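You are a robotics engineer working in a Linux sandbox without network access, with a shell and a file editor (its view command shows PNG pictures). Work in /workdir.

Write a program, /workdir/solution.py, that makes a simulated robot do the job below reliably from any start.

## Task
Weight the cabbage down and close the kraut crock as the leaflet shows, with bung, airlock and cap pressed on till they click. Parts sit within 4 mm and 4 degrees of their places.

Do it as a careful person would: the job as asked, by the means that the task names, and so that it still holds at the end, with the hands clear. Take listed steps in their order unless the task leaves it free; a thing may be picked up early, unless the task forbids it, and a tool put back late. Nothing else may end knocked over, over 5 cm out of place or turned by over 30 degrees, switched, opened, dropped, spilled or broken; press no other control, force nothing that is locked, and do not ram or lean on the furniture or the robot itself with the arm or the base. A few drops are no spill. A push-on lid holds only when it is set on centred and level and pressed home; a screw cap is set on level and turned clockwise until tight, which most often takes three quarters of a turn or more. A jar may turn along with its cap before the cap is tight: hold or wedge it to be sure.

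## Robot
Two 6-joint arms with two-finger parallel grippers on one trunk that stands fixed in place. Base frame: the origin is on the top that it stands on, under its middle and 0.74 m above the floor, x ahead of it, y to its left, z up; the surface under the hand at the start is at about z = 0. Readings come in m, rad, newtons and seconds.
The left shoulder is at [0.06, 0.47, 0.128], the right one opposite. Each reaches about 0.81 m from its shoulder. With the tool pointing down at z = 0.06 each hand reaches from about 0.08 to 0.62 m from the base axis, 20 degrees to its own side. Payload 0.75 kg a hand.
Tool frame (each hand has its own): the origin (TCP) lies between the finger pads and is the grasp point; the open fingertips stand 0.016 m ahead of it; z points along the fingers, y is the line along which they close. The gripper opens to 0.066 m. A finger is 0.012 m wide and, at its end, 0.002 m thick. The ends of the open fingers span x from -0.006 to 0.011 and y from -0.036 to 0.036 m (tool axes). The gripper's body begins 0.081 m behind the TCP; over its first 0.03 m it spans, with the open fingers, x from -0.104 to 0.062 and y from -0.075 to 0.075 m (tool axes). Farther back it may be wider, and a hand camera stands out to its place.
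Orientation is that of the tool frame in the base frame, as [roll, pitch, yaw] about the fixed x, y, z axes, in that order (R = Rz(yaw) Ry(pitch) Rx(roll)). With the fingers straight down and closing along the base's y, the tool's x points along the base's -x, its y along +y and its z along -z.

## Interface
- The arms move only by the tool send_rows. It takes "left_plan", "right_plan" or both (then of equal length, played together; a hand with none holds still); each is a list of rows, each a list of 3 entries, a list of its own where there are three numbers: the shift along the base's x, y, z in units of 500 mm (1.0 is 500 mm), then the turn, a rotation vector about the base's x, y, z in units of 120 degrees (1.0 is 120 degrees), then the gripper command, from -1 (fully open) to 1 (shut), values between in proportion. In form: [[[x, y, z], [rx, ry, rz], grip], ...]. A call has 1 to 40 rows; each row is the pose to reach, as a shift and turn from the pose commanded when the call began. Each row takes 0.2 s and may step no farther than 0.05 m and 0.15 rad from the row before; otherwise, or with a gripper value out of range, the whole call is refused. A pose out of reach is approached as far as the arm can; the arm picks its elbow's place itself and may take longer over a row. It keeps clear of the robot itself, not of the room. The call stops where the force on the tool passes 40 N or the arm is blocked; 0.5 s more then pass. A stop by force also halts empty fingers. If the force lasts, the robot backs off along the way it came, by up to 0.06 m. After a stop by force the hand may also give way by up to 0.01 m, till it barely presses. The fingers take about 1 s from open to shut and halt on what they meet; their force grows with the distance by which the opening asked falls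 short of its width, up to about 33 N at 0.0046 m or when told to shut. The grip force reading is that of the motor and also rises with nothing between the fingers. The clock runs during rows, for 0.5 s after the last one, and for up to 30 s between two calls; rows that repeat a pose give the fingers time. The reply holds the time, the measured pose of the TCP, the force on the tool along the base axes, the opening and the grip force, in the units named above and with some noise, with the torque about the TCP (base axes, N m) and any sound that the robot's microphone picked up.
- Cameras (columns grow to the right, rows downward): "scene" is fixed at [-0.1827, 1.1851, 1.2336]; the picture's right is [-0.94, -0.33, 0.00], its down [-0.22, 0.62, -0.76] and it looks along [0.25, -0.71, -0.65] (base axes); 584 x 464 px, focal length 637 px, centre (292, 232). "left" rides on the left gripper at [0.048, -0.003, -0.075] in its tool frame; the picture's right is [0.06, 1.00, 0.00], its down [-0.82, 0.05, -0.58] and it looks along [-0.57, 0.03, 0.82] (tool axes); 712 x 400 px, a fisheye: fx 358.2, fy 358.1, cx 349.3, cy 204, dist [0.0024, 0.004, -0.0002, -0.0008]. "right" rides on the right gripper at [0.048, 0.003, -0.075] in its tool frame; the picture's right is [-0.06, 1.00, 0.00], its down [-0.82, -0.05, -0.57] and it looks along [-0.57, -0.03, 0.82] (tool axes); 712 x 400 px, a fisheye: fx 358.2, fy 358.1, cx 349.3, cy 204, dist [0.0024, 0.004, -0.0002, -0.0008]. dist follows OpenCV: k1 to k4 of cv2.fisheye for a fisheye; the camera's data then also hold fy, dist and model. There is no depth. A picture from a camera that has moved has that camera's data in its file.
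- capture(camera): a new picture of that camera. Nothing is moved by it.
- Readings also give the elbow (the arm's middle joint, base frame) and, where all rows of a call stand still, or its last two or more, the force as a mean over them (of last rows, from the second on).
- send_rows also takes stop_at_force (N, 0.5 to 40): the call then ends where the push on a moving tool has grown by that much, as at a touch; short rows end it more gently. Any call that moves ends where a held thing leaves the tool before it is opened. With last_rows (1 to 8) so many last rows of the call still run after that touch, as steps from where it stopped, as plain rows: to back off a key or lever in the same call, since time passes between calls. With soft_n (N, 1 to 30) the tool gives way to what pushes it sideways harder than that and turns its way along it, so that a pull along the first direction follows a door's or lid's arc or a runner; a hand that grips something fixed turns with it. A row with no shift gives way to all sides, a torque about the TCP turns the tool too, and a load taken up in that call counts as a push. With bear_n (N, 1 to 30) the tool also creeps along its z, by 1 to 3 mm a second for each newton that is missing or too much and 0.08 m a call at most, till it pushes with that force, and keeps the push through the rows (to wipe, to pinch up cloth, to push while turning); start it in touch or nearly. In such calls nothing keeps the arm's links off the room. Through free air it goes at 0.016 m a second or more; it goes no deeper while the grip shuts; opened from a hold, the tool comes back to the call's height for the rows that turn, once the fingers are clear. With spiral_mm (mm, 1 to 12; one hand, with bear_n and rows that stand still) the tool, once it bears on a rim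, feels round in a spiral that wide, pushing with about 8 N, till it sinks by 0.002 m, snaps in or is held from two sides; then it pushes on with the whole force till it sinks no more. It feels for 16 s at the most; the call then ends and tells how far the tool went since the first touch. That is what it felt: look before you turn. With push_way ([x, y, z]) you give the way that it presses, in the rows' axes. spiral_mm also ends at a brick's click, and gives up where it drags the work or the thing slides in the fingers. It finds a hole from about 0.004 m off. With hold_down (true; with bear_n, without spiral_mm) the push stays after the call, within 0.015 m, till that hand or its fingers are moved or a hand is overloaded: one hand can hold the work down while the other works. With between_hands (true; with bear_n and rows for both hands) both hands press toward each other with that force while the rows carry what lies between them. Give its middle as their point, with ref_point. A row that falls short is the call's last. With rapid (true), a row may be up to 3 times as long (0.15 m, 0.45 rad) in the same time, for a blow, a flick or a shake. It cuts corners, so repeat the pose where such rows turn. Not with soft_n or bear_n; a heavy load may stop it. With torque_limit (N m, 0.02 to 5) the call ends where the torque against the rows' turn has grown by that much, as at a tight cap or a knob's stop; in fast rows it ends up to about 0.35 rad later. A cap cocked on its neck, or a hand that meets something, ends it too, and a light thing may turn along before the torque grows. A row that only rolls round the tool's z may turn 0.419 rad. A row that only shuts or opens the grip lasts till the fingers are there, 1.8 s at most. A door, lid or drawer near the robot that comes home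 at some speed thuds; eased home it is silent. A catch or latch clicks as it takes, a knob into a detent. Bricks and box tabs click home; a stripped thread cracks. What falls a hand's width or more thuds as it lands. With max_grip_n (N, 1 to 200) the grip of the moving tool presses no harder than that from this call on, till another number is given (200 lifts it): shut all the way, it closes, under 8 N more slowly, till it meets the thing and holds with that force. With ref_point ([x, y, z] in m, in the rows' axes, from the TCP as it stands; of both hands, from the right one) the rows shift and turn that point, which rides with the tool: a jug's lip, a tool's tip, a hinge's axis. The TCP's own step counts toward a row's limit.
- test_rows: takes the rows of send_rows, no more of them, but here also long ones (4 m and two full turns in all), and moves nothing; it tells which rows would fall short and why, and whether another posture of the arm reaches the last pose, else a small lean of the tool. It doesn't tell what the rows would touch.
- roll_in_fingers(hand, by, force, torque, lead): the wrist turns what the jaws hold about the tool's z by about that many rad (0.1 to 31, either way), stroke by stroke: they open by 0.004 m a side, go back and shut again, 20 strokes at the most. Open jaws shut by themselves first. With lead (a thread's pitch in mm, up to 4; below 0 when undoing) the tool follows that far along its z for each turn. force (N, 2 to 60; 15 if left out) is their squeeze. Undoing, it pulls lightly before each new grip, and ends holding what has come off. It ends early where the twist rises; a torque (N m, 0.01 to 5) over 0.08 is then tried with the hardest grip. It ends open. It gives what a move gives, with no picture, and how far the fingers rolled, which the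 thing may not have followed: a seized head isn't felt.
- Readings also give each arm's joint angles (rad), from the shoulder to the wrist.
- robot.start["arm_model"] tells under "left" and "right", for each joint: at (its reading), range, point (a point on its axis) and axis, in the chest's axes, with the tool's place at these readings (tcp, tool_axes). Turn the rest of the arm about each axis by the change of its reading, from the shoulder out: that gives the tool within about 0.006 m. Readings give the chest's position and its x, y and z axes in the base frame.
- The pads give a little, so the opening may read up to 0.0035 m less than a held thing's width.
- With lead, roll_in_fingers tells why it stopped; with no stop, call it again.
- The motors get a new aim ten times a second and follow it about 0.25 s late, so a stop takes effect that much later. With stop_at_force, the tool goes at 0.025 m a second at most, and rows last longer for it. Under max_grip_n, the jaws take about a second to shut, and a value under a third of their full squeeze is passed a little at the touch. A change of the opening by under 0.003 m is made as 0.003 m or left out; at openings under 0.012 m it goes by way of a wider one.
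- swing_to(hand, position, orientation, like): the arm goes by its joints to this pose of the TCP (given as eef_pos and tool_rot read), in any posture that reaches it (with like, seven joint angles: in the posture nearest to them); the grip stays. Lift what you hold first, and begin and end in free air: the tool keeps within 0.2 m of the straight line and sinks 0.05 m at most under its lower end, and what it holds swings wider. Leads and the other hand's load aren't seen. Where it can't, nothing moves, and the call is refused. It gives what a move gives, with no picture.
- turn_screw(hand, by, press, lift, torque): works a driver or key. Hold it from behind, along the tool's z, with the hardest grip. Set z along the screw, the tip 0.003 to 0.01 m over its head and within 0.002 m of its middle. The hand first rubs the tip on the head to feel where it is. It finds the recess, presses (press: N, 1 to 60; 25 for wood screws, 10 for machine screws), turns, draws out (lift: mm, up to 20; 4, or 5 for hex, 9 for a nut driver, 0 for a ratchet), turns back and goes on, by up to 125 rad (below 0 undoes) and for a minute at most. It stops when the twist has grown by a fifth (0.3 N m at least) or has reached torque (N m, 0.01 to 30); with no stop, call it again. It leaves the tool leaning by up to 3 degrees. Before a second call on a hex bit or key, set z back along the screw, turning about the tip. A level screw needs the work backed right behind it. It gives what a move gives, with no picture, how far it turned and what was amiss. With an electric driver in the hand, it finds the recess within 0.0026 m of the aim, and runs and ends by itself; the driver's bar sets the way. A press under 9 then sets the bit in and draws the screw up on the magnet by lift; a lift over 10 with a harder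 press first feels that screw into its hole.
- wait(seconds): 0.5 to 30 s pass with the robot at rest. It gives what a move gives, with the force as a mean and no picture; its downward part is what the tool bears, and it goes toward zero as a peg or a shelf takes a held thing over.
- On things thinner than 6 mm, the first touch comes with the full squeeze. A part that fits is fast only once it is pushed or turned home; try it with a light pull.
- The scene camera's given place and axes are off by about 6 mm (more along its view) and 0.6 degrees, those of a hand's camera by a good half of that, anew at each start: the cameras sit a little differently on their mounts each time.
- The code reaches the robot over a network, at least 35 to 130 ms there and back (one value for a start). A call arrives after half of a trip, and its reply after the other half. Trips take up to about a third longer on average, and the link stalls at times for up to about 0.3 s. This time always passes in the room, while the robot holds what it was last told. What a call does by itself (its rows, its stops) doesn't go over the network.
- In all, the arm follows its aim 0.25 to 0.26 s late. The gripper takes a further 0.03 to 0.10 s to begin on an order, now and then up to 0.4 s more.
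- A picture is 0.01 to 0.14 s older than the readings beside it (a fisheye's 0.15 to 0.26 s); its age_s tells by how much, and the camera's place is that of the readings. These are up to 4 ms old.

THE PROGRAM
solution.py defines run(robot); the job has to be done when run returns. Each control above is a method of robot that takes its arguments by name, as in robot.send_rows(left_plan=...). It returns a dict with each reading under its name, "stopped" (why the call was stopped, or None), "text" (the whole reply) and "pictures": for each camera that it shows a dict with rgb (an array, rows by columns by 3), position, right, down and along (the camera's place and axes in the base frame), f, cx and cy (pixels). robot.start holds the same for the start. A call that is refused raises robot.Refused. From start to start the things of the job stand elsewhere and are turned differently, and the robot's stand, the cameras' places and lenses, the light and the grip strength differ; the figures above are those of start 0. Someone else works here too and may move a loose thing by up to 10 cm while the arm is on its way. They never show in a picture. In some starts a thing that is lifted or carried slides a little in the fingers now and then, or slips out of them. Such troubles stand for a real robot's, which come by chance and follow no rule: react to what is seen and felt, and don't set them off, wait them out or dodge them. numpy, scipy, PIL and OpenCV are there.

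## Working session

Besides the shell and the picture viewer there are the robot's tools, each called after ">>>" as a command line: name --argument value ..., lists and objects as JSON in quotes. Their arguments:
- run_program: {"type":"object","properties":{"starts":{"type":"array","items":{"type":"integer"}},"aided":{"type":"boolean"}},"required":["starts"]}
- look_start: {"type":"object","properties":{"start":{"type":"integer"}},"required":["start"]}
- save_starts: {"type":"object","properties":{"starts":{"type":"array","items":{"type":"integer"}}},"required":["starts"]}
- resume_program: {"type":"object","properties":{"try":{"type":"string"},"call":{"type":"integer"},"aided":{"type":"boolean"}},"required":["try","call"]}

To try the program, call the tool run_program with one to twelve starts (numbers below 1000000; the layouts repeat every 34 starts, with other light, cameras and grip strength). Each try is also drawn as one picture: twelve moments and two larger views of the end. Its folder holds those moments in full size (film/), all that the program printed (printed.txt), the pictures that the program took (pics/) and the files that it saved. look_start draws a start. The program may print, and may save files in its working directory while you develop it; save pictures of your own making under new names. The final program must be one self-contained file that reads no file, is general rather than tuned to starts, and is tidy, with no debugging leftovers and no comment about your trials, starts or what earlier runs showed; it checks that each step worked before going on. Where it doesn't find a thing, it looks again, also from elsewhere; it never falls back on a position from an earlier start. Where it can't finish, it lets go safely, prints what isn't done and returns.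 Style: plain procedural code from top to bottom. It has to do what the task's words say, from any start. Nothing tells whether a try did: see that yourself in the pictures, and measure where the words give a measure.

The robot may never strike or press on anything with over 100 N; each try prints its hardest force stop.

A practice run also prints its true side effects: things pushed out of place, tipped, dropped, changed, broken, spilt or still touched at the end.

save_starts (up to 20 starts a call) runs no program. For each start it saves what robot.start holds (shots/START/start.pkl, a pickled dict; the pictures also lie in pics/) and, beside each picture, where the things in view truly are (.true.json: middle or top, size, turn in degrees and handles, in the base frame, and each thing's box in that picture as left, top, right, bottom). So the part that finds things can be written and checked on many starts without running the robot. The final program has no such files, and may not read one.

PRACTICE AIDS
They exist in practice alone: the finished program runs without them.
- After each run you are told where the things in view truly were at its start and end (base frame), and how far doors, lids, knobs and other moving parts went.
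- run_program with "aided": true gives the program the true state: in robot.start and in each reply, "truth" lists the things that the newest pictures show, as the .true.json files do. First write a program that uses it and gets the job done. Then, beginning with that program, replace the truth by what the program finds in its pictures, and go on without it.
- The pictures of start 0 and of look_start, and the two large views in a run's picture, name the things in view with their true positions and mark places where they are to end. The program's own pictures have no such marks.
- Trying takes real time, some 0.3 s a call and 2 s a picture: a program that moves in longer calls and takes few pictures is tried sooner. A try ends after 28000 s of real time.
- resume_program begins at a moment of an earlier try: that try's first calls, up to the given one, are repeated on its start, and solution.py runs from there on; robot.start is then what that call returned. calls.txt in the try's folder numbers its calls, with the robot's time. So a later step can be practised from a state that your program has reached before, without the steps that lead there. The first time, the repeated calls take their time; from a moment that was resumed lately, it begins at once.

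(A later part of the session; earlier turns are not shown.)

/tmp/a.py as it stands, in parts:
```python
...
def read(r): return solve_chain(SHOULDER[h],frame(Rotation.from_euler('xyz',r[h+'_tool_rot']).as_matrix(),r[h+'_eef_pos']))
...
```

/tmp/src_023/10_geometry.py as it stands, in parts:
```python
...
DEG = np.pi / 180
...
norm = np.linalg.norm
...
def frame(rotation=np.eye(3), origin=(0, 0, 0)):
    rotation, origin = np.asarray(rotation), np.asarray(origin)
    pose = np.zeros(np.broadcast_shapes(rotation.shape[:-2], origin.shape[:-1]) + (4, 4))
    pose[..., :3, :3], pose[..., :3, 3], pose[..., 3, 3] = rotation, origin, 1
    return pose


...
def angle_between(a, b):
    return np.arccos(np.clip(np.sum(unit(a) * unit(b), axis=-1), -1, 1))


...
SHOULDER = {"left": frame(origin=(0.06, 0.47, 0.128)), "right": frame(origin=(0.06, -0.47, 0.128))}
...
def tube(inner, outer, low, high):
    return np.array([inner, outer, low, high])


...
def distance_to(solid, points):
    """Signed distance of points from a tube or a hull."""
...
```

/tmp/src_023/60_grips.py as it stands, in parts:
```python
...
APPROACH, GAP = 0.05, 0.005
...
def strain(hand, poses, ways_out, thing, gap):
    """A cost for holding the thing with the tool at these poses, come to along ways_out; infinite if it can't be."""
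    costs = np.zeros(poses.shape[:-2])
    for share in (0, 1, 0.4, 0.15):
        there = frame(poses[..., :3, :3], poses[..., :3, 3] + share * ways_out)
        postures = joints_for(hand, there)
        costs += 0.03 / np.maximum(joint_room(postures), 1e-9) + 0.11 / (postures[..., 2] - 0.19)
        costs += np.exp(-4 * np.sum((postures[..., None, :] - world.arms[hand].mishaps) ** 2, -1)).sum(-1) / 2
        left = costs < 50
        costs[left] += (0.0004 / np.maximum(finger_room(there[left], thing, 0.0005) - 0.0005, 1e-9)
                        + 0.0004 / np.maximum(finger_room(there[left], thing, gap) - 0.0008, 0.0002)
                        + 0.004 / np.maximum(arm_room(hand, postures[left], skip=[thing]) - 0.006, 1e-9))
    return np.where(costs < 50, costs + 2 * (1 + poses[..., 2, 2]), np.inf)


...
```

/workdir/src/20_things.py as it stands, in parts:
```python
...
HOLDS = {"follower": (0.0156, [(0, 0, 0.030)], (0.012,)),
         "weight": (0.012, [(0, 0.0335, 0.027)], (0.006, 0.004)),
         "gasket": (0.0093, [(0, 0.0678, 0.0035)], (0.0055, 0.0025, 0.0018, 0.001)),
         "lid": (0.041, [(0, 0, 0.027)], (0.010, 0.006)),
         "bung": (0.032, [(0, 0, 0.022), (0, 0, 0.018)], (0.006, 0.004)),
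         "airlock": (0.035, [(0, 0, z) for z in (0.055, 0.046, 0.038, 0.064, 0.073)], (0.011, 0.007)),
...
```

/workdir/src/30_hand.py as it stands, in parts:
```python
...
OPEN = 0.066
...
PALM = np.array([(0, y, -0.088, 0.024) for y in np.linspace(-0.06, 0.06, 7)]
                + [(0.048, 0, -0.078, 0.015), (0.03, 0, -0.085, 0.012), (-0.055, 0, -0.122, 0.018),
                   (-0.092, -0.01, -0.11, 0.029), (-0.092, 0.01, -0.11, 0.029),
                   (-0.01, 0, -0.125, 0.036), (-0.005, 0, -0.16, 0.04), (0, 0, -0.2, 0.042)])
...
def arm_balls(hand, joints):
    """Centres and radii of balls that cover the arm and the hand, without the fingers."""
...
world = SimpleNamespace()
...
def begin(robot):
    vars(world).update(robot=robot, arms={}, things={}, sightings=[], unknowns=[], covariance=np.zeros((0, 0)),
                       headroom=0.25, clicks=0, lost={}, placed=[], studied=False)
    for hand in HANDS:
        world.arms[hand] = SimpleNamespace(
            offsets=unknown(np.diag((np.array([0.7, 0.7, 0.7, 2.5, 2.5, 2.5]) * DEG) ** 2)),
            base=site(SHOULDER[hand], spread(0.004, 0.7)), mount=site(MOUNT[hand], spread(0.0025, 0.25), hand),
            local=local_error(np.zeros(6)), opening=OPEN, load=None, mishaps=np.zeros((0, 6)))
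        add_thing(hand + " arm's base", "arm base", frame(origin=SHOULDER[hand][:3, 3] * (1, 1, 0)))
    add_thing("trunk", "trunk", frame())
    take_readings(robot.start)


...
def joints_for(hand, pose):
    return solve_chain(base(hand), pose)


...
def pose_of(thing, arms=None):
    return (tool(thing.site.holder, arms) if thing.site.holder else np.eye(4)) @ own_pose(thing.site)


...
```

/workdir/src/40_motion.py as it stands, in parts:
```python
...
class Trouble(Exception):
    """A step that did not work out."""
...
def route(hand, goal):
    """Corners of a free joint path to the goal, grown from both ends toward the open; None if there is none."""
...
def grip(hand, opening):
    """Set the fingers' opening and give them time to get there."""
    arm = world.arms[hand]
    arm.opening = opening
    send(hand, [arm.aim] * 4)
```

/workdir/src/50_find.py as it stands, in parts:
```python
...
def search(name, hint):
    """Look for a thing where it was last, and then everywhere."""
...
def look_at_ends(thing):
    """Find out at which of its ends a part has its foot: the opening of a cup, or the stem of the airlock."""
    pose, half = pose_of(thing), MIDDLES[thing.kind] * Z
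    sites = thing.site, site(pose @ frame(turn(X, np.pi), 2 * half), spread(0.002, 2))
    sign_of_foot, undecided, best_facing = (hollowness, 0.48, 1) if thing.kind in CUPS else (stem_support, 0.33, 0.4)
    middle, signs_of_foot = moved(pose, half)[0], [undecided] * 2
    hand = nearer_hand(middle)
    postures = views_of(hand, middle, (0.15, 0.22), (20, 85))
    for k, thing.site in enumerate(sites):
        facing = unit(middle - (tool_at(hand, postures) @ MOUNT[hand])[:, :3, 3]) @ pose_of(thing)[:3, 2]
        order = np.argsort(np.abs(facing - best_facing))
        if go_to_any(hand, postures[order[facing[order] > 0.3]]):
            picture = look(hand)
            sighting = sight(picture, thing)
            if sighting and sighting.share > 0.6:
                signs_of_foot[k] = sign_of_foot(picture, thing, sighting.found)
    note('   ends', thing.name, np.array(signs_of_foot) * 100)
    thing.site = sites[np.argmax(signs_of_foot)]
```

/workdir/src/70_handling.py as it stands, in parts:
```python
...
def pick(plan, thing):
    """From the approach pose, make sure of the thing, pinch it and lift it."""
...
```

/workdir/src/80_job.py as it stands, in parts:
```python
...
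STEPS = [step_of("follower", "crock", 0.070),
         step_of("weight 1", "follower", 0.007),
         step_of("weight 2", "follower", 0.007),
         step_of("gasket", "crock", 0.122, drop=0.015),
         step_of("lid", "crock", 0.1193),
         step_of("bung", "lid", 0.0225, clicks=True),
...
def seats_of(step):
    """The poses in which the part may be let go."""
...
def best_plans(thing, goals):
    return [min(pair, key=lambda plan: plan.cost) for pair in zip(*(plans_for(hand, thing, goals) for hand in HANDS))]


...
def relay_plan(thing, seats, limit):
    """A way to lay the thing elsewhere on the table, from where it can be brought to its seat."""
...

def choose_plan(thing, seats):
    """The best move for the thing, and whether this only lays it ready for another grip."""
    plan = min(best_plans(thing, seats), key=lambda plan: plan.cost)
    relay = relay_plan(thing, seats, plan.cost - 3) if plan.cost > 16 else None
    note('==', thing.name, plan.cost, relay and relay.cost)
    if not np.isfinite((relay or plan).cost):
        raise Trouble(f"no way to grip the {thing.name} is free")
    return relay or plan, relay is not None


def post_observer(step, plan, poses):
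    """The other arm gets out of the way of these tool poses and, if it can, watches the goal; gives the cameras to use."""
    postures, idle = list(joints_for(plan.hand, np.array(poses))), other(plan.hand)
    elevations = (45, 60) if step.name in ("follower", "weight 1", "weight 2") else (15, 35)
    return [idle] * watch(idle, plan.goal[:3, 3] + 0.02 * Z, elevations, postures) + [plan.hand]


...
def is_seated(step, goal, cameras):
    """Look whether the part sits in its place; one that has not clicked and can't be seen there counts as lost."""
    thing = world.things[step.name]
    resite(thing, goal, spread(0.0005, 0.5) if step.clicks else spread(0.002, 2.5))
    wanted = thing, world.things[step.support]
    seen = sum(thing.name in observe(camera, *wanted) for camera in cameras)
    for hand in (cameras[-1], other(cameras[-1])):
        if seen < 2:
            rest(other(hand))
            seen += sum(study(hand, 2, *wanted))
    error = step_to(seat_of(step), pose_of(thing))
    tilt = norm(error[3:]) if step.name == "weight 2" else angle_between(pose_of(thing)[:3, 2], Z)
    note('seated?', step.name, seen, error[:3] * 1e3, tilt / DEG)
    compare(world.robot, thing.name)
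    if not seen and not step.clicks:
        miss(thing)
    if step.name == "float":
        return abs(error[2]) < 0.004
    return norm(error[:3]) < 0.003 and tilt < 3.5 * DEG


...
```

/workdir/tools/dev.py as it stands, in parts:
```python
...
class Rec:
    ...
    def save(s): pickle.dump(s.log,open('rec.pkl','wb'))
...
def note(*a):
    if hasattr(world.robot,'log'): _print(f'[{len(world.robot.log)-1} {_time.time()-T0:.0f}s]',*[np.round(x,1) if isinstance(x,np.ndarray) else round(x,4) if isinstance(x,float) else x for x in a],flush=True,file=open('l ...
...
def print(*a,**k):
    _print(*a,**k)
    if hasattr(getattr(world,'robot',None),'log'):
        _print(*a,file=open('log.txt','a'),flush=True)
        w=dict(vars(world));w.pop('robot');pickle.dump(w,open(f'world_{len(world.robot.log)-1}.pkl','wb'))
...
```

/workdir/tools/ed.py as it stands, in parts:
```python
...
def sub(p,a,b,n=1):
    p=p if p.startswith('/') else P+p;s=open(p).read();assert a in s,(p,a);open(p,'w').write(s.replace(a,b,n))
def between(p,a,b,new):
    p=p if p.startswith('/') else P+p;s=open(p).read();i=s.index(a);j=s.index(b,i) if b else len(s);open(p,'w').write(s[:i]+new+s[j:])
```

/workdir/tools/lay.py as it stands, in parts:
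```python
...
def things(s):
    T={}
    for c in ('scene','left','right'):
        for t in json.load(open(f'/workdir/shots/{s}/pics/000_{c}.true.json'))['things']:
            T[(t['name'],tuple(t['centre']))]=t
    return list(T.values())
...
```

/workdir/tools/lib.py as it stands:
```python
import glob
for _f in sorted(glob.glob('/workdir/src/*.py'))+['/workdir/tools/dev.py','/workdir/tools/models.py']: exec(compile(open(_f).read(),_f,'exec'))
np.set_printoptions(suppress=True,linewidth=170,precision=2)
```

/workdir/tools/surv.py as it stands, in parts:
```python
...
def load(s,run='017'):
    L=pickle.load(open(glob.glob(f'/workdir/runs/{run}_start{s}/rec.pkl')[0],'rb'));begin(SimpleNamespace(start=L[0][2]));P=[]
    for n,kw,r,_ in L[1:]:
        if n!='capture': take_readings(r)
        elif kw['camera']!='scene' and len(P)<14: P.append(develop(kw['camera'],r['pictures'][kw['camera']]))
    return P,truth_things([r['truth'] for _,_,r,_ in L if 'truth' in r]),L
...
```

```bash
cd /workdir && export OMP_NUM_THREADS=1 OPENBLAS_NUM_THREADS=1 && cat > /tmp/d2.py <<'EOF'
exec(open('/workdir/tools/lib.py').read())
import re
begin(SimpleNamespace(start=pickle.load(open('shots/18/start.pkl','rb'))))
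out=pickle.load(open('runs/010_start18/sc.pkl','rb'));h='right'
print([t[:400] for Q,t in out if 'body' in t][0])
def own(Q):
    C,r=arm_balls(h,Q);palm=C[:,:len(PALM)];d=distance_to(tube(0,0.113,-0.13,0.045),palm-SHOULDER[h][:3,3])-PALM[:,3]
    k=d.argmin(1);p=palm[np.arange(len(Q)),k]-SHOULDER[h][:3,3]*(1,1,0);return np.c_[d.min(1)*1e3,k,np.hypot(*p[:,:2].T)*1e3,p[:,2]*1e3,np.arctan2(p[:,1],p[:,0])/DEG,Q[:,0]/DEG]
B=[];F=[]
for Q,t in out:
    k=int(re.search(r'row (\d+)',t).group(1))-1 if 'body' in t else 30
    R=own(Q);F.append(R[:k][R[:k,0].argmin()] if k else R[0])
    if k<30 and R[k,0]<25: B.append(np.r_[R[k],R[k-1,0]])
B=np.array(B);F=np.array(F);print('blocked');print(B[np.argsort(-B[:,0])].round()[:45]);print('free');print(F[np.argsort(F[:,0])].round()[:30])
EOF
python /tmp/d2.py; grep -l "out of reach\|body" runs/02*/printed.txt runs/02*/log.txt; grep -h "out of reach\|body" runs/02*/printed.txt | cut -c1-250
```

```text
right hand would fall short: row 22, 23, 24, 25, 26, 27, 28, 29, 30 (row 22: the arm would meet the robot's body; short by 0.012 m and 0.035 rad; no clear posture reaches the last pose from here)
blocked
[[ 25.   6. 162. 161. -43. -42.  32.]
 [ 23.  10. 109. 225.  86.  71.  34.]
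 [ 22.  11. 120. 224.  12.  -3.  33.]
 [ 19.   1. 130. 213.  -7.   5.  30.]
 [ 17.   5. 131. 210.  38.  36.  27.]
 [ 16.   3. 128. 210.  69.  74.  21.]
 [ 15.  11. 137. 210.  46.  27.  31.]
 [ 15.   5. 148. 190. -32. -43.  24.]
 [ 14.   4. 138. 201. -28. -21.  20.]
 [ 13.   2. 119. 210.  36.  49.  25.]
 [ 11.   0. 148. 145.  33.  40.  21.]
 [  8.   7. 136. 113.  39.  37.  16.]
 [  8.   0.  94. 205.  13.  29.  12.]
 [  7.   4. 144. 156. -28. -33.  16.]
 [  7.   1. 141. 187. -60. -54.  18.]
 [  7.   2. 135. 195. -28. -15.  18.]
 [  7.   1. 119. 203. -29. -37.  18.]
 [  6.   6.  51. 203. -89. -53.  14.]
 [  4.   2. 132. 193.  55.  56.  12.]
 [  3.   0.  99. 200.  51.  77.  12.]
 [  3.   5. 137. 185.   6.  19.  11.]
 [  2.   0.  59. 199.  -6. -14.   8.]
 [ -1.   3. 122. 194.  12.   9.   7.]
 [ -2.   6. 135. 126.  33.  42.   6.]
 [ -3.   6.  94. 194.   2. -19.   5.]
 [ -3.   2. 131. 184.  41.  48.   5.]
 [ -3.   4. 124. 190.  44.  46.   7.]
 [ -6.   7. 121. 177. -34. -31.   2.]
 [ -6.   6. 122. 188. -25. -32.   3.]
 [ -7.   2. 126. 183.  -3.   0.   3.]
 [-10.   3. 124. 183.  21.  27.   3.]
 [-10.   7. 106. 178. -53. -66.  -4.]
 [-11.   7.  99. 177.  28.  90.  -9.]
 [-13.   3. 119. 182.  78.  73.  -3.]
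 [-13.   7. 104. 175. -59. -48.  -8.]
 [-14.   7. 114. 152. -28. -38.  -3.]
 [-16.   2. 114. 181.  -4.  -7.  -3.]
 [-16.   6.  95. 181.  26.  20.  -8.]
 [-16.   2. 106. 181.  48.  66.  -6.]
 [-17.   0.  87. 180.  63.  69. -14.]
 [-17.   6. 120. 135.  -2. -32.  -6.]
 [-17.   0.  90. 180. -33. -27.  -9.]
 [-21.   6. 116. 167.  24.  21.  -9.]
 [-23.   7.  79. 165.  -3.  30. -16.]
 [-24.   6.  47. 173.  38.  46. -14.]]
free
[[ -62.   11.   80.  117.   -0.  -18.]
 [ -56.   11.   86.  113.   76.   48.]
 [ -54.   11.   79.  148.  -99.  -61.]
 [ -52.    6.   85.  140.   90.    2.]
 [ -50.    6.   84.  147. -128.  -85.]
 [ -43.    0.   94.  124.   92.   98.]
 [ -40.    0.   97.  142.   -9.  -60.]
 [ -36.    6.   74.  161.   44.   51.]
 [ -35.    7.   93.  101.   68.   42.]
 [ -34.    0.   92.  163.  -21.  -48.]
 [ -34.   12.  100.  175.  121.   92.]
 [ -33.   10.  109.  120.   23.   14.]
 [ -33.    6.   76.  164.  -37.    7.]
 [ -32.   10.  110.  148.  -18.  -46.]
 [ -32.    6.  105.  148.   92.   96.]
 [ -28.    2.  109.  168.  -28.   14.]
 [ -27.    7.  101.  136.   58.   -4.]
 [ -25.    0.   89.  172. -110.  -38.]
 [ -25.   10.  105.  177.   96.   40.]
 [ -23.    7.  105.  156.   -9.   -1.]
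 [ -22.    0.   66.  175.  112.   43.]
 [ -21.    7.  107.  147.   12.    1.]
 [ -21.    1.  116.  175.   68.   38.]
 [ -18.    0.  119.  174.  -38.   -9.]
 [ -18.    6.   56.  179.  -34.   21.]
 [ -18.    0.  119.  112.   81.   62.]
 [ -17.    6.  120.  157.  -71.  -62.]
 [ -16.   11.  126.  119.   10.   -5.]
 [ -16.    7.   86.  172.    1.   29.]
 [ -14.    0.  100.  183.   60.   66.]]
runs/022_start193/log.txt
```

```bash
cd /workdir && export OMP_NUM_THREADS=1 OPENBLAS_NUM_THREADS=1 && cat > /tmp/e5.py <<'EOF'
exec(open('/workdir/tools/ed.py').read())
sub('50_find.py','(stem_support, 0.33, 0.4)','(stem_support, 0.18, 0.4)')
sub('60_grips.py','skip=[thing]) - 0.006, 1e-9))','skip=[thing]) - world.margin, 1e-9))')
sub('30_hand.py','headroom=0.25, clicks=0,','headroom=0.25, margin=0.006, clicks=0,')
between('80_job.py','def choose_plan','def post_observer','''def choose_plan(thing, seats):
    """The best move for the thing, and whether this only lays it ready for another grip.

    The balls that stand for the hand are on the large side, so in a tight spot they may come closer than usual."""
    for world.margin in (0.006, 0, -0.006, -0.012):
        plan = min(best_plans(thing, seats), key=lambda plan: plan.cost)
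        relay = relay_plan(thing, seats, plan.cost - 3) if plan.cost > 16 else None
        note('==', thing.name, plan.cost, relay and relay.cost)
        if np.isfinite((relay or plan).cost):
            return relay or plan, relay is not None
    raise Trouble(f"no way to grip the {thing.name} is free")


''')
sub('80_job.py','''    return norm(error[:3]) < 0.003 and tilt < 3.5 * DEG''','''    return norm(error[:2]) < 0.0028 and abs(error[2]) < 0.0035 and tilt < 3.5 * DEG''')
sub('80_job.py','''    thing = world.things[step.name]
    if not world.studied:''','''    thing, world.margin = world.things[step.name], 0.006
    if not world.studied:''')
EOF
python /tmp/e5.py; cat > /tmp/d1.py <<'EOF'
exec(open('/workdir/tools/lib.py').read())
vars(world).update(pickle.load(open('/workdir/runs/024_start267/world_144.pkl','rb')));world.robot=None;world.margin=.006
t=world.things['weight 2'];p,r=choose_plan(t,seats_of(STEPS[2]));print(world.margin,p.cost,r,angle_between(p.pick[:3,2],-Z)/DEG)
print(route('left',joints_for('left',p.pick@frame(origin=-APPROACH*Z))))
EOF
python /tmp/d1.py
cat > exp/faults.py <<'EOF'
# full job, with parts let fall on the way (FAULTS: name -> where)
_run=run;_follow2=follow;_insert=insert;_travel=travel;ST=SimpleNamespace(todo={},armed=None,R=None)
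def insert(step,plan):
    ST.armed=ST.todo.pop(step.name,None);ST.phase='climb'
    try: return _insert(step,plan)
    finally: ST.armed=None
def travel(hand,goal):
    if world.arms[hand].load: ST.phase='travel'
    _travel(hand,goal)
    if world.arms[hand].load: ST.phase='hover'
def follow(hand,postures,push=None):
    arm=world.arms[hand]
    if ST.armed and arm.load and ST.armed[0]==ST.phase:
        k=max(1,int(len(postures)*ST.armed[1]));ST.armed=None;_follow2(hand,postures[:k],push)
        note('INJECT drop',arm.load.name,ST.phase,pose_of(arm.load)[:3,3]*1e3,(pose_of(arm.load)-pose_of(world.things['crock']))[:2,3]*1e3)
        grip(hand,min(HOLDS[arm.load.kind][0]+.008,OPEN));grip(hand,0);raise Trouble('injected drop')
    return _follow2(hand,postures,push)
def run(robot):
    robot=Rec(robot);R=np.random.default_rng(int(abs(robot.start['left_eef_pos'][1])*1e6)+SEED)
    for n in NAMES:
        u=R.random()
        if R.random()<PROB: ST.todo[n]=('climb',R.uniform(.3,1)) if u<P_CLIMB else ('travel',R.uniform(.3,1)) if u<.9 else ('hover',1)
    if LAST: del STEPS[LAST:]
    try: _run(robot)
    finally: robot.save()
EOF
(cat exp/faults.py; echo "SEED=0;NAMES=['follower','weight 1','weight 2','gasket'];PROB=.6;P_CLIMB=.15;LAST=5") > exp/f1.py; python tools/build.py exp/f1.py; python tools/lint.py | grep -v "unused local"
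```

```text
0 6.3783315042831745 True 37.414749888306694
[array([-1.17,  0.66,  0.76,  0.01,  1.71,  1.98]), array([-1.17,  0.46,  1.06,  0.01,  1.71,  1.98]), array([ 0.12, -0.16,  2.36, -0.37,  1.5 ,  2.69]), array([ 0.12, -0.11,  2.39, -0.37,  1.42,  2.72])]
unused globals ['aided_refind', 'aided_survey', 'os']
long lines [765, 1155, 1176, 1501, 1721, 1722, 1809, 1831, 1837, 1852, 1865, 1872, 1878, 1885, 1901, 1908] lines 1912
```

>>> run_program --starts '[241,242,243,244,245,246,247,248,249,250,251,301]' --aided true

```text
start 241: the program ran to its end; ended at 1374 s after 458 calls; force stops 0; side effects: none; picture: runs/025_start241/film.png
truly, at the start (base frame, m): kraut crock middle [0.28, 0.0, 0.066], turned -90.0 degrees; wooden follower middle [0.174, 0.177, 0.022], turned 79.0 degrees; half weight middle [0.298, 0.355, 0.017], turned -144.0 degrees; half weight middle [0.458, 0.339, 0.017], turned 114.0 degrees; rubber gasket middle [0.411, 0.175, 0.018], turned -87.0 degrees; crock lid middle [0.205, -0.188, 0.019], turned -74.0 degrees; red float middle [0.338, -0.343, 0.017], turned -80.0 degrees; rubber bung middle [0.389, -0.302, 0.014], turned 37.0 degrees; airlock middle [0.078, -0.14, 0.018], turned -167.0 degrees; airlock cap middle [0.473, -0.268, 0.007], turned 19.0 degrees; drying block middle [0.405, -0.165, 0.015], turned -90.0 degrees; ring rest middle [0.411, 0.175, 0.008], turned -87.0 degrees; leaflet middle [0.634, 0.029, 0.133], turned -98.0 degrees
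truly, at the end (base frame, m): kraut crock middle [0.28, 0.0, 0.066], turned -90.0 degrees; crock lid middle [0.28, -0.001, 0.138], turned -172.0 degrees; red float middle [0.338, -0.343, 0.017], turned -80.0 degrees; rubber bung middle [0.389, -0.302, 0.014], turned 37.0 degrees; airlock middle [0.078, -0.14, 0.018], turned -167.0 degrees; airlock cap middle [0.473, -0.268, 0.007], turned 19.0 degrees; cabbage middle [0.3, 0.565, 0.068], turned -70.0 degrees; pickling salt box middle [0.3, -0.55, 0.055], turned -98.0 degrees; kraut tamper middle [0.48, -0.52, 0.127], turned -90.0 degrees; cabbage middle [0.5, 0.545, 0.068], turned 50.0 degrees
Placing the follower: injected drop.
Placing the weight 1: the weight 1 is not where it was.
Placing the weight 1: injected drop.
Placing the weight 2: injected drop.
Placing the gasket: the gasket is not where it was.
Placing the gasket: injected drop.

start 242: the program ran to its end; ended at 2874 s after 789 calls; force stops 0; side effects: none; picture: runs/025_start242/film.png
truly, at the start (base frame, m): kraut crock middle [0.214, -0.062, 0.066], turned 170.0 degrees; wooden follower middle [0.157, 0.129, 0.022], turned -60.0 degrees; half weight middle [0.305, 0.342, 0.017], turned -127.0 degrees; half weight middle [0.541, 0.329, 0.017], turned -8.0 degrees; rubber gasket middle [0.436, 0.107, 0.018], turned -85.0 degrees; crock lid middle [0.161, -0.308, 0.019], turned 176.0 degrees; red float middle [0.489, -0.306, 0.017], turned 132.0 degrees; rubber bung middle [0.425, -0.019, 0.014], turned -132.0 degrees; airlock middle [0.463, -0.205, 0.018], turned 83.0 degrees; airlock cap middle [0.291, -0.282, 0.007], turned -2.0 degrees; ring rest middle [0.436, 0.107, 0.008], turned -85.0 degrees; drying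 block middle [0.405, -0.165, 0.015], turned -90.0 degrees; leaflet middle [0.627, -0.107, 0.133], turned -90.0 degrees; kraut tamper middle [0.48, -0.52, 0.127], turned -90.0 degrees; pickling salt box middle [0.3, -0.55, 0.055], turned -98.0 degrees
truly, at the end (base frame, m): kraut crock middle [0.214, -0.062, 0.066], turned 170.0 degrees; wooden follower middle [0.214, -0.061, 0.092], turned -60.0 degrees; half weight middle [0.193, -0.082, 0.094], turned 135.0 degrees; half weight middle [0.236, -0.04, 0.094], turned -46.0 degrees; rubber gasket middle [0.283, -0.003, 0.071], turned -100.0 degrees; crock lid middle [0.161, -0.308, 0.019], turned 176.0 degrees; red float middle [0.489, -0.306, 0.017], turned 132.0 degrees; rubber bung middle [0.425, -0.019, 0.014], turned -132.0 degrees; airlock middle [0.463, -0.205, 0.018], turned 83.0 degrees; airlock cap middle [0.291, -0.282, 0.007], turned -2.0 degrees; cabbage middle [0.3, 0.565, 0.068], turned -70.0 degrees; pickling salt box middle [0.3, -0.55, 0.055], turned -98.0 degrees; kraut tamper middle [0.48, -0.52, 0.127], turned -90.0 degrees; cabbage middle [0.5, 0.545, 0.068], turned 50.0 degrees
Placing the weight 1: the left arm was stopped: stopped in row 5 (left hand): the held thing left the tool; the commanded pose is now the measured one.
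Placing the weight 2: the weight 2 is not where it was.
Placing the weight 2: the weight 2 is nowhere to be seen.
Placing the gasket: injected drop.
Placing the gasket: the gasket is nowhere to be seen.
Placing the gasket: the gasket is nowhere to be seen.
Placing the gasket: the gasket is nowhere to be seen.
Placing the gasket: the gasket is nowhere to be seen.
Placing the gasket: the gasket is nowhere to be seen.
Placing the gasket: the gasket is nowhere to be seen.
Placing the gasket: the gasket is nowhere to be seen.
Placing the gasket: the gasket is nowhere to be seen.
Placing the gasket: the gasket is nowhere to be seen.
Stopped: the gasket can't be placed. Not done: gasket, lid.

start 243: the program ran to its end; ended at 707 s after 285 calls; force stops 0; side effects: none; picture: runs/025_start243/film.png
truly, at the start (base frame, m): kraut crock middle [0.232, -0.144, 0.066], turned -92.0 degrees; wooden follower middle [0.184, 0.052, 0.022], turned -126.0 degrees; half weight middle [0.155, 0.235, 0.017], turned -83.0 degrees; half weight middle [0.417, 0.183, 0.017], turned -101.0 degrees; rubber gasket middle [0.411, 0.013, 0.018], turned -90.0 degrees; crock lid middle [0.225, -0.333, 0.019], turned -80.0 degrees; red float middle [0.292, -0.564, 0.017], turned -147.0 degrees; rubber bung middle [0.461, -0.35, 0.014], turned 18.0 degrees; airlock middle [0.258, -0.478, 0.018], turned -137.0 degrees; airlock cap middle [0.419, -0.491, 0.007], turned 176.0 degrees; cabbage middle [0.3, 0.415, 0.068], turned -70.0 degrees; cabbage middle [0.5, 0.395, 0.068], turned 50.0 degrees; pickling salt box middle [0.3, -0.7, 0.055], turned -98.0 degrees; drying block middle [0.405, -0.315, 0.015], turned -90.0 degrees; kraut tamper middle [0.48, -0.67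, 0.127], turned -90.0 degrees; leaflet middle [0.617, -0.251, 0.133], turned -93.0 degrees
truly, at the end (base frame, m): kraut crock middle [0.232, -0.144, 0.066], turned -92.0 degrees; rubber gasket middle [0.233, -0.145, 0.124], turned 0.0 degrees; crock lid middle [0.231, -0.145, 0.138], turned 179.0 degrees; red float middle [0.292, -0.564, 0.017], turned -147.0 degrees; rubber bung middle [0.461, -0.35, 0.014], turned 18.0 degrees; airlock middle [0.258, -0.478, 0.018], turned -137.0 degrees; airlock cap middle [0.419, -0.491, 0.007], turned 176.0 degrees; cabbage middle [0.3, 0.415, 0.068], turned -70.0 degrees; cabbage middle [0.5, 0.395, 0.068], turned 50.0 degrees; pickling salt box middle [0.3, -0.7, 0.055], turned -98.0 degrees; drying block middle [0.405, -0.315, 0.015], turned -90.0 degrees; kraut tamper middle [0.48, -0.67, 0.127], turned -90.0 degrees
Placing the weight 1: injected drop.

start 244: the program ran to its end; ended at 2342 s after 584 calls; force stops 0; side effects: none; picture: runs/025_start244/film.png
truly, at the start (base frame, m): kraut crock middle [0.277, 0.041, 0.066], turned -87.0 degrees; wooden follower middle [0.229, 0.218, 0.022], turned -87.0 degrees; half weight middle [0.325, 0.37, 0.017], turned -47.0 degrees; half weight middle [0.543, 0.406, 0.017], turned 101.0 degrees; rubber gasket middle [0.42, 0.205, 0.018], turned -90.0 degrees; crock lid middle [0.2, -0.165, 0.019], turned 155.0 degrees; red float middle [0.161, -0.363, 0.017], turned -1.0 degrees; rubber bung middle [0.242, -0.299, 0.014], turned 163.0 degrees; airlock middle [0.4, -0.014, 0.018], turned -135.0 degrees; airlock cap middle [0.461, -0.305, 0.007], turned 53.0 degrees; drying block middle [0.411, -0.117, 0.015], turned -87.0 degrees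; ring rest middle [0.42, 0.205, 0.008], turned -90.0 degrees; leaflet middle [0.638, 0.076, 0.133], turned -91.0 degrees
truly, at the end (base frame, m): kraut crock middle [0.277, 0.041, 0.066], turned -87.0 degrees; wooden follower middle [0.278, 0.038, 0.092], turned -75.0 degrees; half weight middle [0.325, 0.37, 0.017], turned -47.0 degrees; half weight middle [0.254, 0.049, 0.1], turned -134.0 degrees; rubber gasket middle [0.411, 0.201, 0.018], turned -89.0 degrees; crock lid middle [0.2, -0.165, 0.019], turned 155.0 degrees; red float middle [0.161, -0.363, 0.017], turned -1.0 degrees; rubber bung middle [0.242, -0.299, 0.014], turned 163.0 degrees; airlock middle [0.4, -0.014, 0.018], turned -135.0 degrees; airlock cap middle [0.461, -0.305, 0.007], turned 53.0 degrees; pickling salt box middle [0.3, -0.5, 0.055], turned -98.0 degrees; cabbage middle [0.3, 0.615, 0.068], turned -70.0 degrees; kraut tamper middle [0.48, -0.47, 0.127], turned -90.0 degrees; cabbage middle [0.5, 0.595, 0.068], turned 50.0 degrees
Placing the follower: injected drop.
Placing the weight 1: injected drop.
Placing the weight 1: the left arm was stopped: stopped in row 25 (left hand): the held thing left the tool; the commanded pose is now the measured one.
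Placing the weight 1: the weight 1 is not where it was.
Placing the weight 1: the weight 1 is nowhere to be seen.
Placing the weight 1: the weight 1 is not where it was.
Placing the weight 1: the weight 1 is nowhere to be seen.
Placing the weight 1: the weight 1 is nowhere to be seen.
Placing the weight 1: the weight 1 is nowhere to be seen.
Placing the weight 1: no way to grip the weight 1 is free.
Placing the weight 1: no way to grip the weight 1 is free.
Stopped: the weight 1 can't be placed. Not done: weight 1, weight 2, gasket, lid.

start 245: the program ran to its end; ended at 925 s after 351 calls; force stops 0; side effects: none; picture: runs/025_start245/film.png
truly, at the start (base frame, m): kraut crock middle [0.244, -0.01, 0.066], turned -83.0 degrees; wooden follower middle [0.238, 0.178, 0.022], turned 175.0 degrees; half weight middle [0.257, 0.386, 0.017], turned 136.0 degrees; half weight middle [0.45, 0.365, 0.017], turned 27.0 degrees; rubber gasket middle [0.44, 0.195, 0.018], turned -90.0 degrees; crock lid middle [0.14, -0.203, 0.019], turned -169.0 degrees; rubber bung middle [0.353, -0.154, 0.014], turned 81.0 degrees; airlock middle [0.378, -0.364, 0.018], turned 50.0 degrees; airlock cap middle [0.287, -0.146, 0.007], turned 66.0 degrees; pickling salt box middle [0.3, -0.55, 0.055], turned -98.0 degrees; kraut tamper middle [0.48, -0.52, 0.127], turned -90.0 degrees; ring rest middle [0.44, 0.195, 0.008], turned -90.0 degrees; drying block middle [0.405, -0.165, 0.015], turned -90.0 degrees; leaflet middle [0.635, 0.017, 0.133], turned -87.0 degrees
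truly, at the end (base frame, m): kraut crock middle [0.244, -0.01, 0.066], turned -83.0 degrees; crock lid middle [0.244, -0.01, 0.138], turned 79.0 degrees; red float middle [0.489, -0.25, 0.017], turned -169.0 degrees; rubber bung middle [0.353, -0.154, 0.014], turned 81.0 degrees; airlock middle [0.378, -0.364, 0.018], turned 50.0 degrees; airlock cap middle [0.287, -0.146, 0.007], turned 66.0 degrees; cabbage middle [0.3, 0.565, 0.068], turned -70.0 degrees; pickling salt box middle [0.3, -0.55, 0.055], turned -98.0 degrees; kraut tamper middle [0.48, -0.52, 0.127], turned -90.0 degrees; cabbage middle [0.5, 0.545, 0.068], turned 50.0 degrees
Placing the follower: injected drop.
Placing the weight 1: injected drop.
Placing the gasket: injected drop.

start 246: the program ran to its end; ended at 982 s after 356 calls; force stops 0; side effects: none; picture: runs/025_start246/film.png
truly, at the start (base frame, m): kraut crock middle [0.261, -0.012, 0.066], turned -88.0 degrees; wooden follower middle [0.247, 0.198, 0.022], turned 11.0 degrees; half weight middle [0.426, 0.349, 0.017], turned 92.0 degrees; half weight middle [0.086, 0.222, 0.017], turned -177.0 degrees; rubber gasket middle [0.432, 0.182, 0.018], turned -78.0 degrees; crock lid middle [0.176, -0.216, 0.019], turned 103.0 degrees; red float middle [0.31, -0.289, 0.017], turned 168.0 degrees; rubber bung middle [0.459, -0.073, 0.014], turned -169.0 degrees; airlock middle [0.247, -0.377, 0.018], turned 92.0 degrees; airlock cap middle [0.332, -0.384, 0.007], turned -53.0 degrees; drying block middle [0.405, -0.165, 0.015], turned -90.0 degrees; ring rest middle [0.432, 0.182, 0.008], turned -78.0 degrees; leaflet middle [0.649, -0.086, 0.133], turned -94.0 degrees; kraut tamper middle [0.48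, -0.52, 0.127], turned -90.0 degrees; pickling salt box middle [0.3, -0.55, 0.055], turned -98.0 degrees
truly, at the end (base frame, m): kraut crock middle [0.261, -0.012, 0.066], turned -88.0 degrees; rubber gasket middle [0.261, -0.012, 0.124], turned -153.0 degrees; crock lid middle [0.26, -0.012, 0.138], turned 161.0 degrees; red float middle [0.31, -0.289, 0.017], turned 168.0 degrees; rubber bung middle [0.459, -0.073, 0.014], turned -169.0 degrees; airlock middle [0.247, -0.377, 0.018], turned 92.0 degrees; airlock cap middle [0.332, -0.384, 0.007], turned -53.0 degrees; cabbage middle [0.3, 0.565, 0.068], turned -70.0 degrees; pickling salt box middle [0.3, -0.55, 0.055], turned -98.0 degrees; kraut tamper middle [0.48, -0.52, 0.127], turned -90.0 degrees; cabbage middle [0.5, 0.545, 0.068], turned 50.0 degrees
Placing the follower: injected drop.
Placing the weight 2: injected drop.

start 247: the program ran to its end; ended at 697 s after 279 calls; force stops 0; side effects: none; picture: runs/025_start247/film.png
truly, at the start (base frame, m): kraut crock middle [0.233, -0.007, 0.066], turned -112.0 degrees; wooden follower middle [0.188, 0.22, 0.022], turned -88.0 degrees; half weight middle [0.222, 0.371, 0.017], turned -156.0 degrees; half weight middle [0.438, 0.381, 0.017], turned 172.0 degrees; rubber gasket middle [0.423, 0.146, 0.018], turned -90.0 degrees; crock lid middle [0.171, -0.253, 0.019], turned -146.0 degrees; red float middle [0.378, -0.294, 0.017], turned -164.0 degrees; rubber bung middle [0.457, -0.109, 0.014], turned 162.0 degrees; airlock middle [0.446, -0.002, 0.018], turned -111.0 degrees; airlock cap middle [0.516, -0.279, 0.007], turned -135.0 degrees; pickling salt box middle [0.3, -0.55, 0.055], turned -98.0 degrees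; kraut tamper middle [0.48, -0.52, 0.127], turned -90.0 degrees; ring rest middle [0.423, 0.146, 0.008], turned -90.0 degrees; leaflet middle [0.638, 0.041, 0.133], turned -84.0 degrees; cabbage middle [0.3, 0.565, 0.068], turned -70.0 degrees; drying block middle [0.413, -0.177, 0.015], turned -90.0 degrees
truly, at the end (base frame, m): kraut crock middle [0.233, -0.007, 0.066], turned -112.0 degrees; crock lid middle [0.234, -0.007, 0.138], turned 137.0 degrees; red float middle [0.378, -0.294, 0.017], turned -164.0 degrees; rubber bung middle [0.457, -0.109, 0.014], turned 162.0 degrees; airlock middle [0.446, -0.002, 0.018], turned -111.0 degrees; airlock cap middle [0.516, -0.279, 0.007], turned -135.0 degrees; pickling salt box middle [0.3, -0.55, 0.055], turned -98.0 degrees; kraut tamper middle [0.48, -0.52, 0.127], turned -90.0 degrees; cabbage middle [0.5, 0.545, 0.068], turned 50.0 degrees
Placing the weight 2: the left arm was stopped: stopped in row 6 (left hand): the held thing left the tool; the commanded pose is now the measured one.

start 248: the program ran to its end; ended at 2995 s after 758 calls; force stops 0; side effects: none; picture: runs/025_start248/film.png
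truly, at the start (base frame, m): kraut crock middle [0.208, 0.026, 0.066], turned 97.0 degrees; wooden follower middle [0.18, 0.249, 0.022], turned -164.0 degrees; half weight middle [0.244, 0.393, 0.017], turned -3.0 degrees; half weight middle [0.478, 0.317, 0.017], turned -84.0 degrees; rubber gasket middle [0.347, 0.233, 0.018], turned -92.0 degrees; crock lid middle [0.278, -0.175, 0.019], turned -90.0 degrees; red float middle [0.152, -0.202, 0.017], turned 30.0 degrees; rubber bung middle [0.473, -0.248, 0.014], turned -160.0 degrees; airlock middle [0.402, -0.304, 0.018], turned 39.0 degrees; airlock cap middle [0.213, -0.404, 0.007], turned -66.0 degrees; ring rest middle [0.347, 0.233, 0.008], turned -92.0 degrees; pickling salt box middle [0.3, -0.55, 0.055], turned -98.0 degrees; kraut tamper middle [0.48, -0.52, 0.127], turned -90.0 degrees; leaflet middle [0.652, -0.003, 0.133], turned -92.0 degrees; drying block middle [0.405, -0.165, 0.015], turned -90.0 degrees; cabbage middle [0.3, 0.565, 0.068], turned -70.0 degrees
truly, at the end (base frame, m): kraut crock middle [0.208, 0.026, 0.066], turned 97.0 degrees; wooden follower middle [0.209, 0.026, 0.092], turned 57.0 degrees; half weight middle [0.196, 0.0, 0.107], turned 163.0 degrees; half weight middle [0.216, 0.056, 0.093], turned -15.0 degrees; rubber gasket middle [0.347, 0.233, 0.018], turned -92.0 degrees; crock lid middle [0.278, -0.175, 0.019], turned -90.0 degrees; red float middle [0.152, -0.202, 0.017], turned 30.0 degrees; rubber bung middle [0.473, -0.248, 0.014], turned -160.0 degrees; airlock middle [0.402, -0.304, 0.018], turned 39.0 degrees; airlock cap middle [0.213, -0.404, 0.007], turned -66.0 degrees; cabbage middle [0.3, 0.565, 0.068], turned -70.0 degrees; pickling salt box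 middle [0.3, -0.55, 0.055], turned -98.0 degrees; kraut tamper middle [0.48, -0.52, 0.127], turned -90.0 degrees; cabbage middle [0.5, 0.545, 0.068], turned 50.0 degrees
Placing the follower: injected drop.
Placing the weight 1: injected drop.
Placing the weight 2: injected drop.
Placing the weight 2: the weight 2 is nowhere to be seen.
Placing the weight 2: the weight 2 is nowhere to be seen.
Placing the weight 2: the weight 2 is nowhere to be seen.
Placing the weight 2: the weight 2 is nowhere to be seen.
Placing the weight 2: the weight 2 is nowhere to be seen.
Placing the weight 2: the weight 2 is nowhere to be seen.
Placing the weight 2: the weight 2 is nowhere to be seen.
Placing the weight 2: the weight 2 is nowhere to be seen.
Placing the weight 2: the weight 2 is nowhere to be seen.
Stopped: the weight 2 can't be placed. Not done: weight 2, gasket, lid.

start 249: the program ran to its end; ended at 620 s after 270 calls; force stops 0; side effects: none; picture: runs/025_start249/film.png
truly, at the start (base frame, m): kraut crock middle [0.271, -0.009, 0.066], turned -93.0 degrees; wooden follower middle [0.227, 0.176, 0.022], turned -107.0 degrees; half weight middle [0.244, 0.383, 0.017], turned -43.0 degrees; half weight middle [0.455, 0.339, 0.017], turned 134.0 degrees; rubber gasket middle [0.426, 0.177, 0.018], turned -89.0 degrees; crock lid middle [0.176, -0.201, 0.019], turned 176.0 degrees; red float middle [0.222, -0.413, 0.017], turned 93.0 degrees; rubber bung middle [0.413, 0.02, 0.014], turned -130.0 degrees; airlock middle [0.252, -0.333, 0.018], turned -113.0 degrees; airlock cap middle [0.393, -0.348, 0.007], turned -44.0 degrees; ring rest middle [0.426, 0.177, 0.008], turned -89.0 degrees; pickling salt box middle [0.3, -0.55, 0.055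], turned -98.0 degrees; kraut tamper middle [0.48, -0.52, 0.127], turned -90.0 degrees; drying block middle [0.405, -0.165, 0.015], turned -90.0 degrees; leaflet middle [0.626, -0.092, 0.133], turned -88.0 degrees
truly, at the end (base frame, m): kraut crock middle [0.271, -0.009, 0.066], turned -93.0 degrees; crock lid middle [0.27, -0.009, 0.138], turned 169.0 degrees; red float middle [0.222, -0.413, 0.017], turned 93.0 degrees; rubber bung middle [0.413, 0.02, 0.014], turned -130.0 degrees; airlock middle [0.252, -0.333, 0.018], turned -113.0 degrees; airlock cap middle [0.393, -0.348, 0.007], turned -44.0 degrees; cabbage middle [0.3, 0.565, 0.068], turned -70.0 degrees; pickling salt box middle [0.3, -0.55, 0.055], turned -98.0 degrees; kraut tamper middle [0.48, -0.52, 0.127], turned -90.0 degrees; cabbage middle [0.5, 0.545, 0.068], turned 50.0 degrees
Placing the gasket: the left arm was stopped: stopped in row 9 (left hand): the held thing left the tool; the commanded pose is now the measured one.

start 250: the program ran to its end; ended at 2575 s after 623 calls; force stops 0; side effects: none; picture: runs/025_start250/film.png
truly, at the start (base frame, m): kraut crock middle [0.248, -0.002, 0.066], turned -92.0 degrees; wooden follower middle [0.188, 0.155, 0.022], turned -178.0 degrees; half weight middle [0.118, 0.32, 0.017], turned 85.0 degrees; half weight middle [0.415, 0.354, 0.017], turned 120.0 degrees; rubber gasket middle [0.397, 0.183, 0.018], turned -91.0 degrees; crock lid middle [0.149, -0.302, 0.019], turned 30.0 degrees; red float middle [0.338, -0.356, 0.017], turned -179.0 degrees; rubber bung middle [0.329, -0.292, 0.014], turned 34.0 degrees; airlock middle [0.422, -0.046, 0.018], turned 43.0 degrees; airlock cap middle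 [0.319, -0.229, 0.007], turned -160.0 degrees; ring rest middle [0.397, 0.183, 0.008], turned -91.0 degrees; pickling salt box middle [0.3, -0.55, 0.055], turned -98.0 degrees; kraut tamper middle [0.48, -0.52, 0.127], turned -90.0 degrees; drying block middle [0.405, -0.165, 0.015], turned -90.0 degrees; leaflet middle [0.63, -0.107, 0.133], turned -83.0 degrees
truly, at the end (base frame, m): kraut crock middle [0.248, -0.003, 0.066], turned -92.0 degrees; wooden follower middle [0.202, 0.101, 0.062], turned -94.0 degrees; half weight middle [0.118, 0.32, 0.017], turned 85.0 degrees; half weight middle [0.415, 0.354, 0.017], turned 120.0 degrees; rubber gasket middle [0.397, 0.183, 0.018], turned -91.0 degrees; crock lid middle [0.149, -0.302, 0.019], turned 30.0 degrees; red float middle [0.338, -0.356, 0.017], turned -179.0 degrees; rubber bung middle [0.329, -0.292, 0.014], turned 34.0 degrees; airlock middle [0.422, -0.046, 0.018], turned 43.0 degrees; airlock cap middle [0.319, -0.229, 0.007], turned -160.0 degrees; cabbage middle [0.3, 0.565, 0.068], turned -70.0 degrees; pickling salt box middle [0.3, -0.55, 0.055], turned -98.0 degrees; kraut tamper middle [0.48, -0.52, 0.127], turned -90.0 degrees; cabbage middle [0.5, 0.545, 0.068], turned 50.0 degrees
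Placing the follower: injected drop.
Placing the follower: the follower is nowhere to be seen.
Placing the follower: the follower is nowhere to be seen.
Placing the follower: the follower is nowhere to be seen.
Placing the follower: the follower is nowhere to be seen.
Placing the follower: the follower is nowhere to be seen.
Placing the follower: the follower is nowhere to be seen.
Placing the follower: the follower is nowhere to be seen.
Placing the follower: the follower is nowhere to be seen.
Placing the follower: the follower is nowhere to be seen.
Stopped: the follower can't be placed. Not done: follower, weight 1, weight 2, gasket, lid.

start 251: the program ran to its end; ended at 709 s after 294 calls; force stops 0; side effects: none; picture: runs/025_start251/film.png
truly, at the start (base frame, m): kraut crock middle [0.256, 0.001, 0.066], turned -92.0 degrees; wooden follower middle [0.248, 0.171, 0.022], turned -93.0 degrees; half weight middle [0.093, 0.196, 0.017], turned 139.0 degrees; half weight middle [0.31, 0.347, 0.017], turned -39.0 degrees; rubber gasket middle [0.439, 0.159, 0.018], turned -90.0 degrees; crock lid middle [0.157, -0.285, 0.019], turned 69.0 degrees; red float middle [0.39, -0.067, 0.017], turned -87.0 degrees; rubber bung middle [0.463, -0.231, 0.014], turned -163.0 degrees; airlock middle [0.443, -0.047, 0.018], turned 48.0 degrees; airlock cap middle [0.474, -0.146, 0.007], turned 74.0 degrees; ring rest middle [0.439, 0.159, 0.008], turned -90.0 degrees; drying block middle [0.405, -0.165, 0.015], turned -90.0 degrees; leaflet middle [0.637, -0.022, 0.133], turned -92.0 degrees
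truly, at the end (base frame, m): kraut crock middle [0.256, 0.001, 0.066], turned -92.0 degrees; rubber gasket middle [0.256, 0.001, 0.124], turned -172.0 degrees; crock lid middle [0.256, 0.0, 0.138], turned -18.0 degrees; red float middle [0.39, -0.067, 0.017], turned -87.0 degrees; rubber bung middle [0.463, -0.231, 0.014], turned -163.0 degrees; airlock middle [0.443, -0.047, 0.018], turned 48.0 degrees; airlock cap middle [0.474, -0.146, 0.007], turned 74.0 degrees; cabbage middle [0.3, 0.565, 0.068], turned -70.0 degrees; pickling salt box middle [0.3, -0.55, 0.055], turned -98.0 degrees; kraut tamper middle [0.48, -0.52, 0.127], turned -90.0 degrees; cabbage middle [0.5, 0.545, 0.068], turned 50.0 degrees
Placing the gasket: injected drop.

start 301: the program ran to its end; ended at 1600 s after 548 calls; force stops 0; side effects: none; picture: runs/025_start301/film.png
truly, at the start (base frame, m): kraut crock middle [0.27, -0.051, 0.066], turned 180.0 degrees; wooden follower middle [0.224, 0.224, 0.022], turned -108.0 degrees; half weight middle [0.38, 0.356, 0.017], turned 31.0 degrees; half weight middle [0.202, 0.39, 0.017], turned 41.0 degrees; rubber gasket middle [0.41, 0.142, 0.018], turned -78.0 degrees; crock lid middle [0.165, -0.256, 0.019], turned -105.0 degrees; red float middle [0.38, -0.419, 0.017], turned -177.0 degrees; rubber bung middle [0.371, -0.324, 0.014], turned -114.0 degrees; airlock middle [0.298, -0.411, 0.018], turned 47.0 degrees; airlock cap middle [0.447, -0.033, 0.007], turned -157.0 degrees; ring rest middle [0.41, 0.142, 0.008], turned -78.0 degrees; drying block middle [0.357, -0.238, 0.015], turned -73.0 degrees; leaflet middle [0.629, -0.072, 0.133], turned -92.0 degrees
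truly, at the end (base frame, m): kraut crock middle [0.27, -0.051, 0.066], turned 180.0 degrees; rubber gasket middle [0.271, -0.052, 0.124], turned -129.0 degrees; crock lid middle [0.271, -0.051, 0.138], turned 80.0 degrees; red float middle [0.38, -0.419, 0.017], turned -177.0 degrees; rubber bung middle [0.371, -0.324, 0.014], turned -114.0 degrees; airlock middle [0.298, -0.411, 0.018], turned 47.0 degrees; airlock cap middle [0.447, -0.033, 0.007], turned -157.0 degrees; cabbage middle [0.3, 0.565, 0.068], turned -70.0 degrees; pickling salt box middle [0.3, -0.55, 0.055], turned -98.0 degrees; kraut tamper middle [0.48, -0.52, 0.127], turned -90.0 degrees; cabbage middle [0.5, 0.545, 0.068], turned 50.0 degrees; drying block middle [0.357, -0.238, 0.015], turned -73.0 degrees
Placing the follower: injected drop.
Placing the weight 1: injected drop.
Placing the weight 2: injected drop.
Placing the weight 2: the weight 2 is nowhere to be seen.
Placing the weight 2: the right arm was stopped: stopped in row 8 (right hand): the held thing left the tool; the commanded pose is now the measured one.
Placing the weight 2: the weight 2 is not where it was.
Placing the gasket: injected drop.
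```

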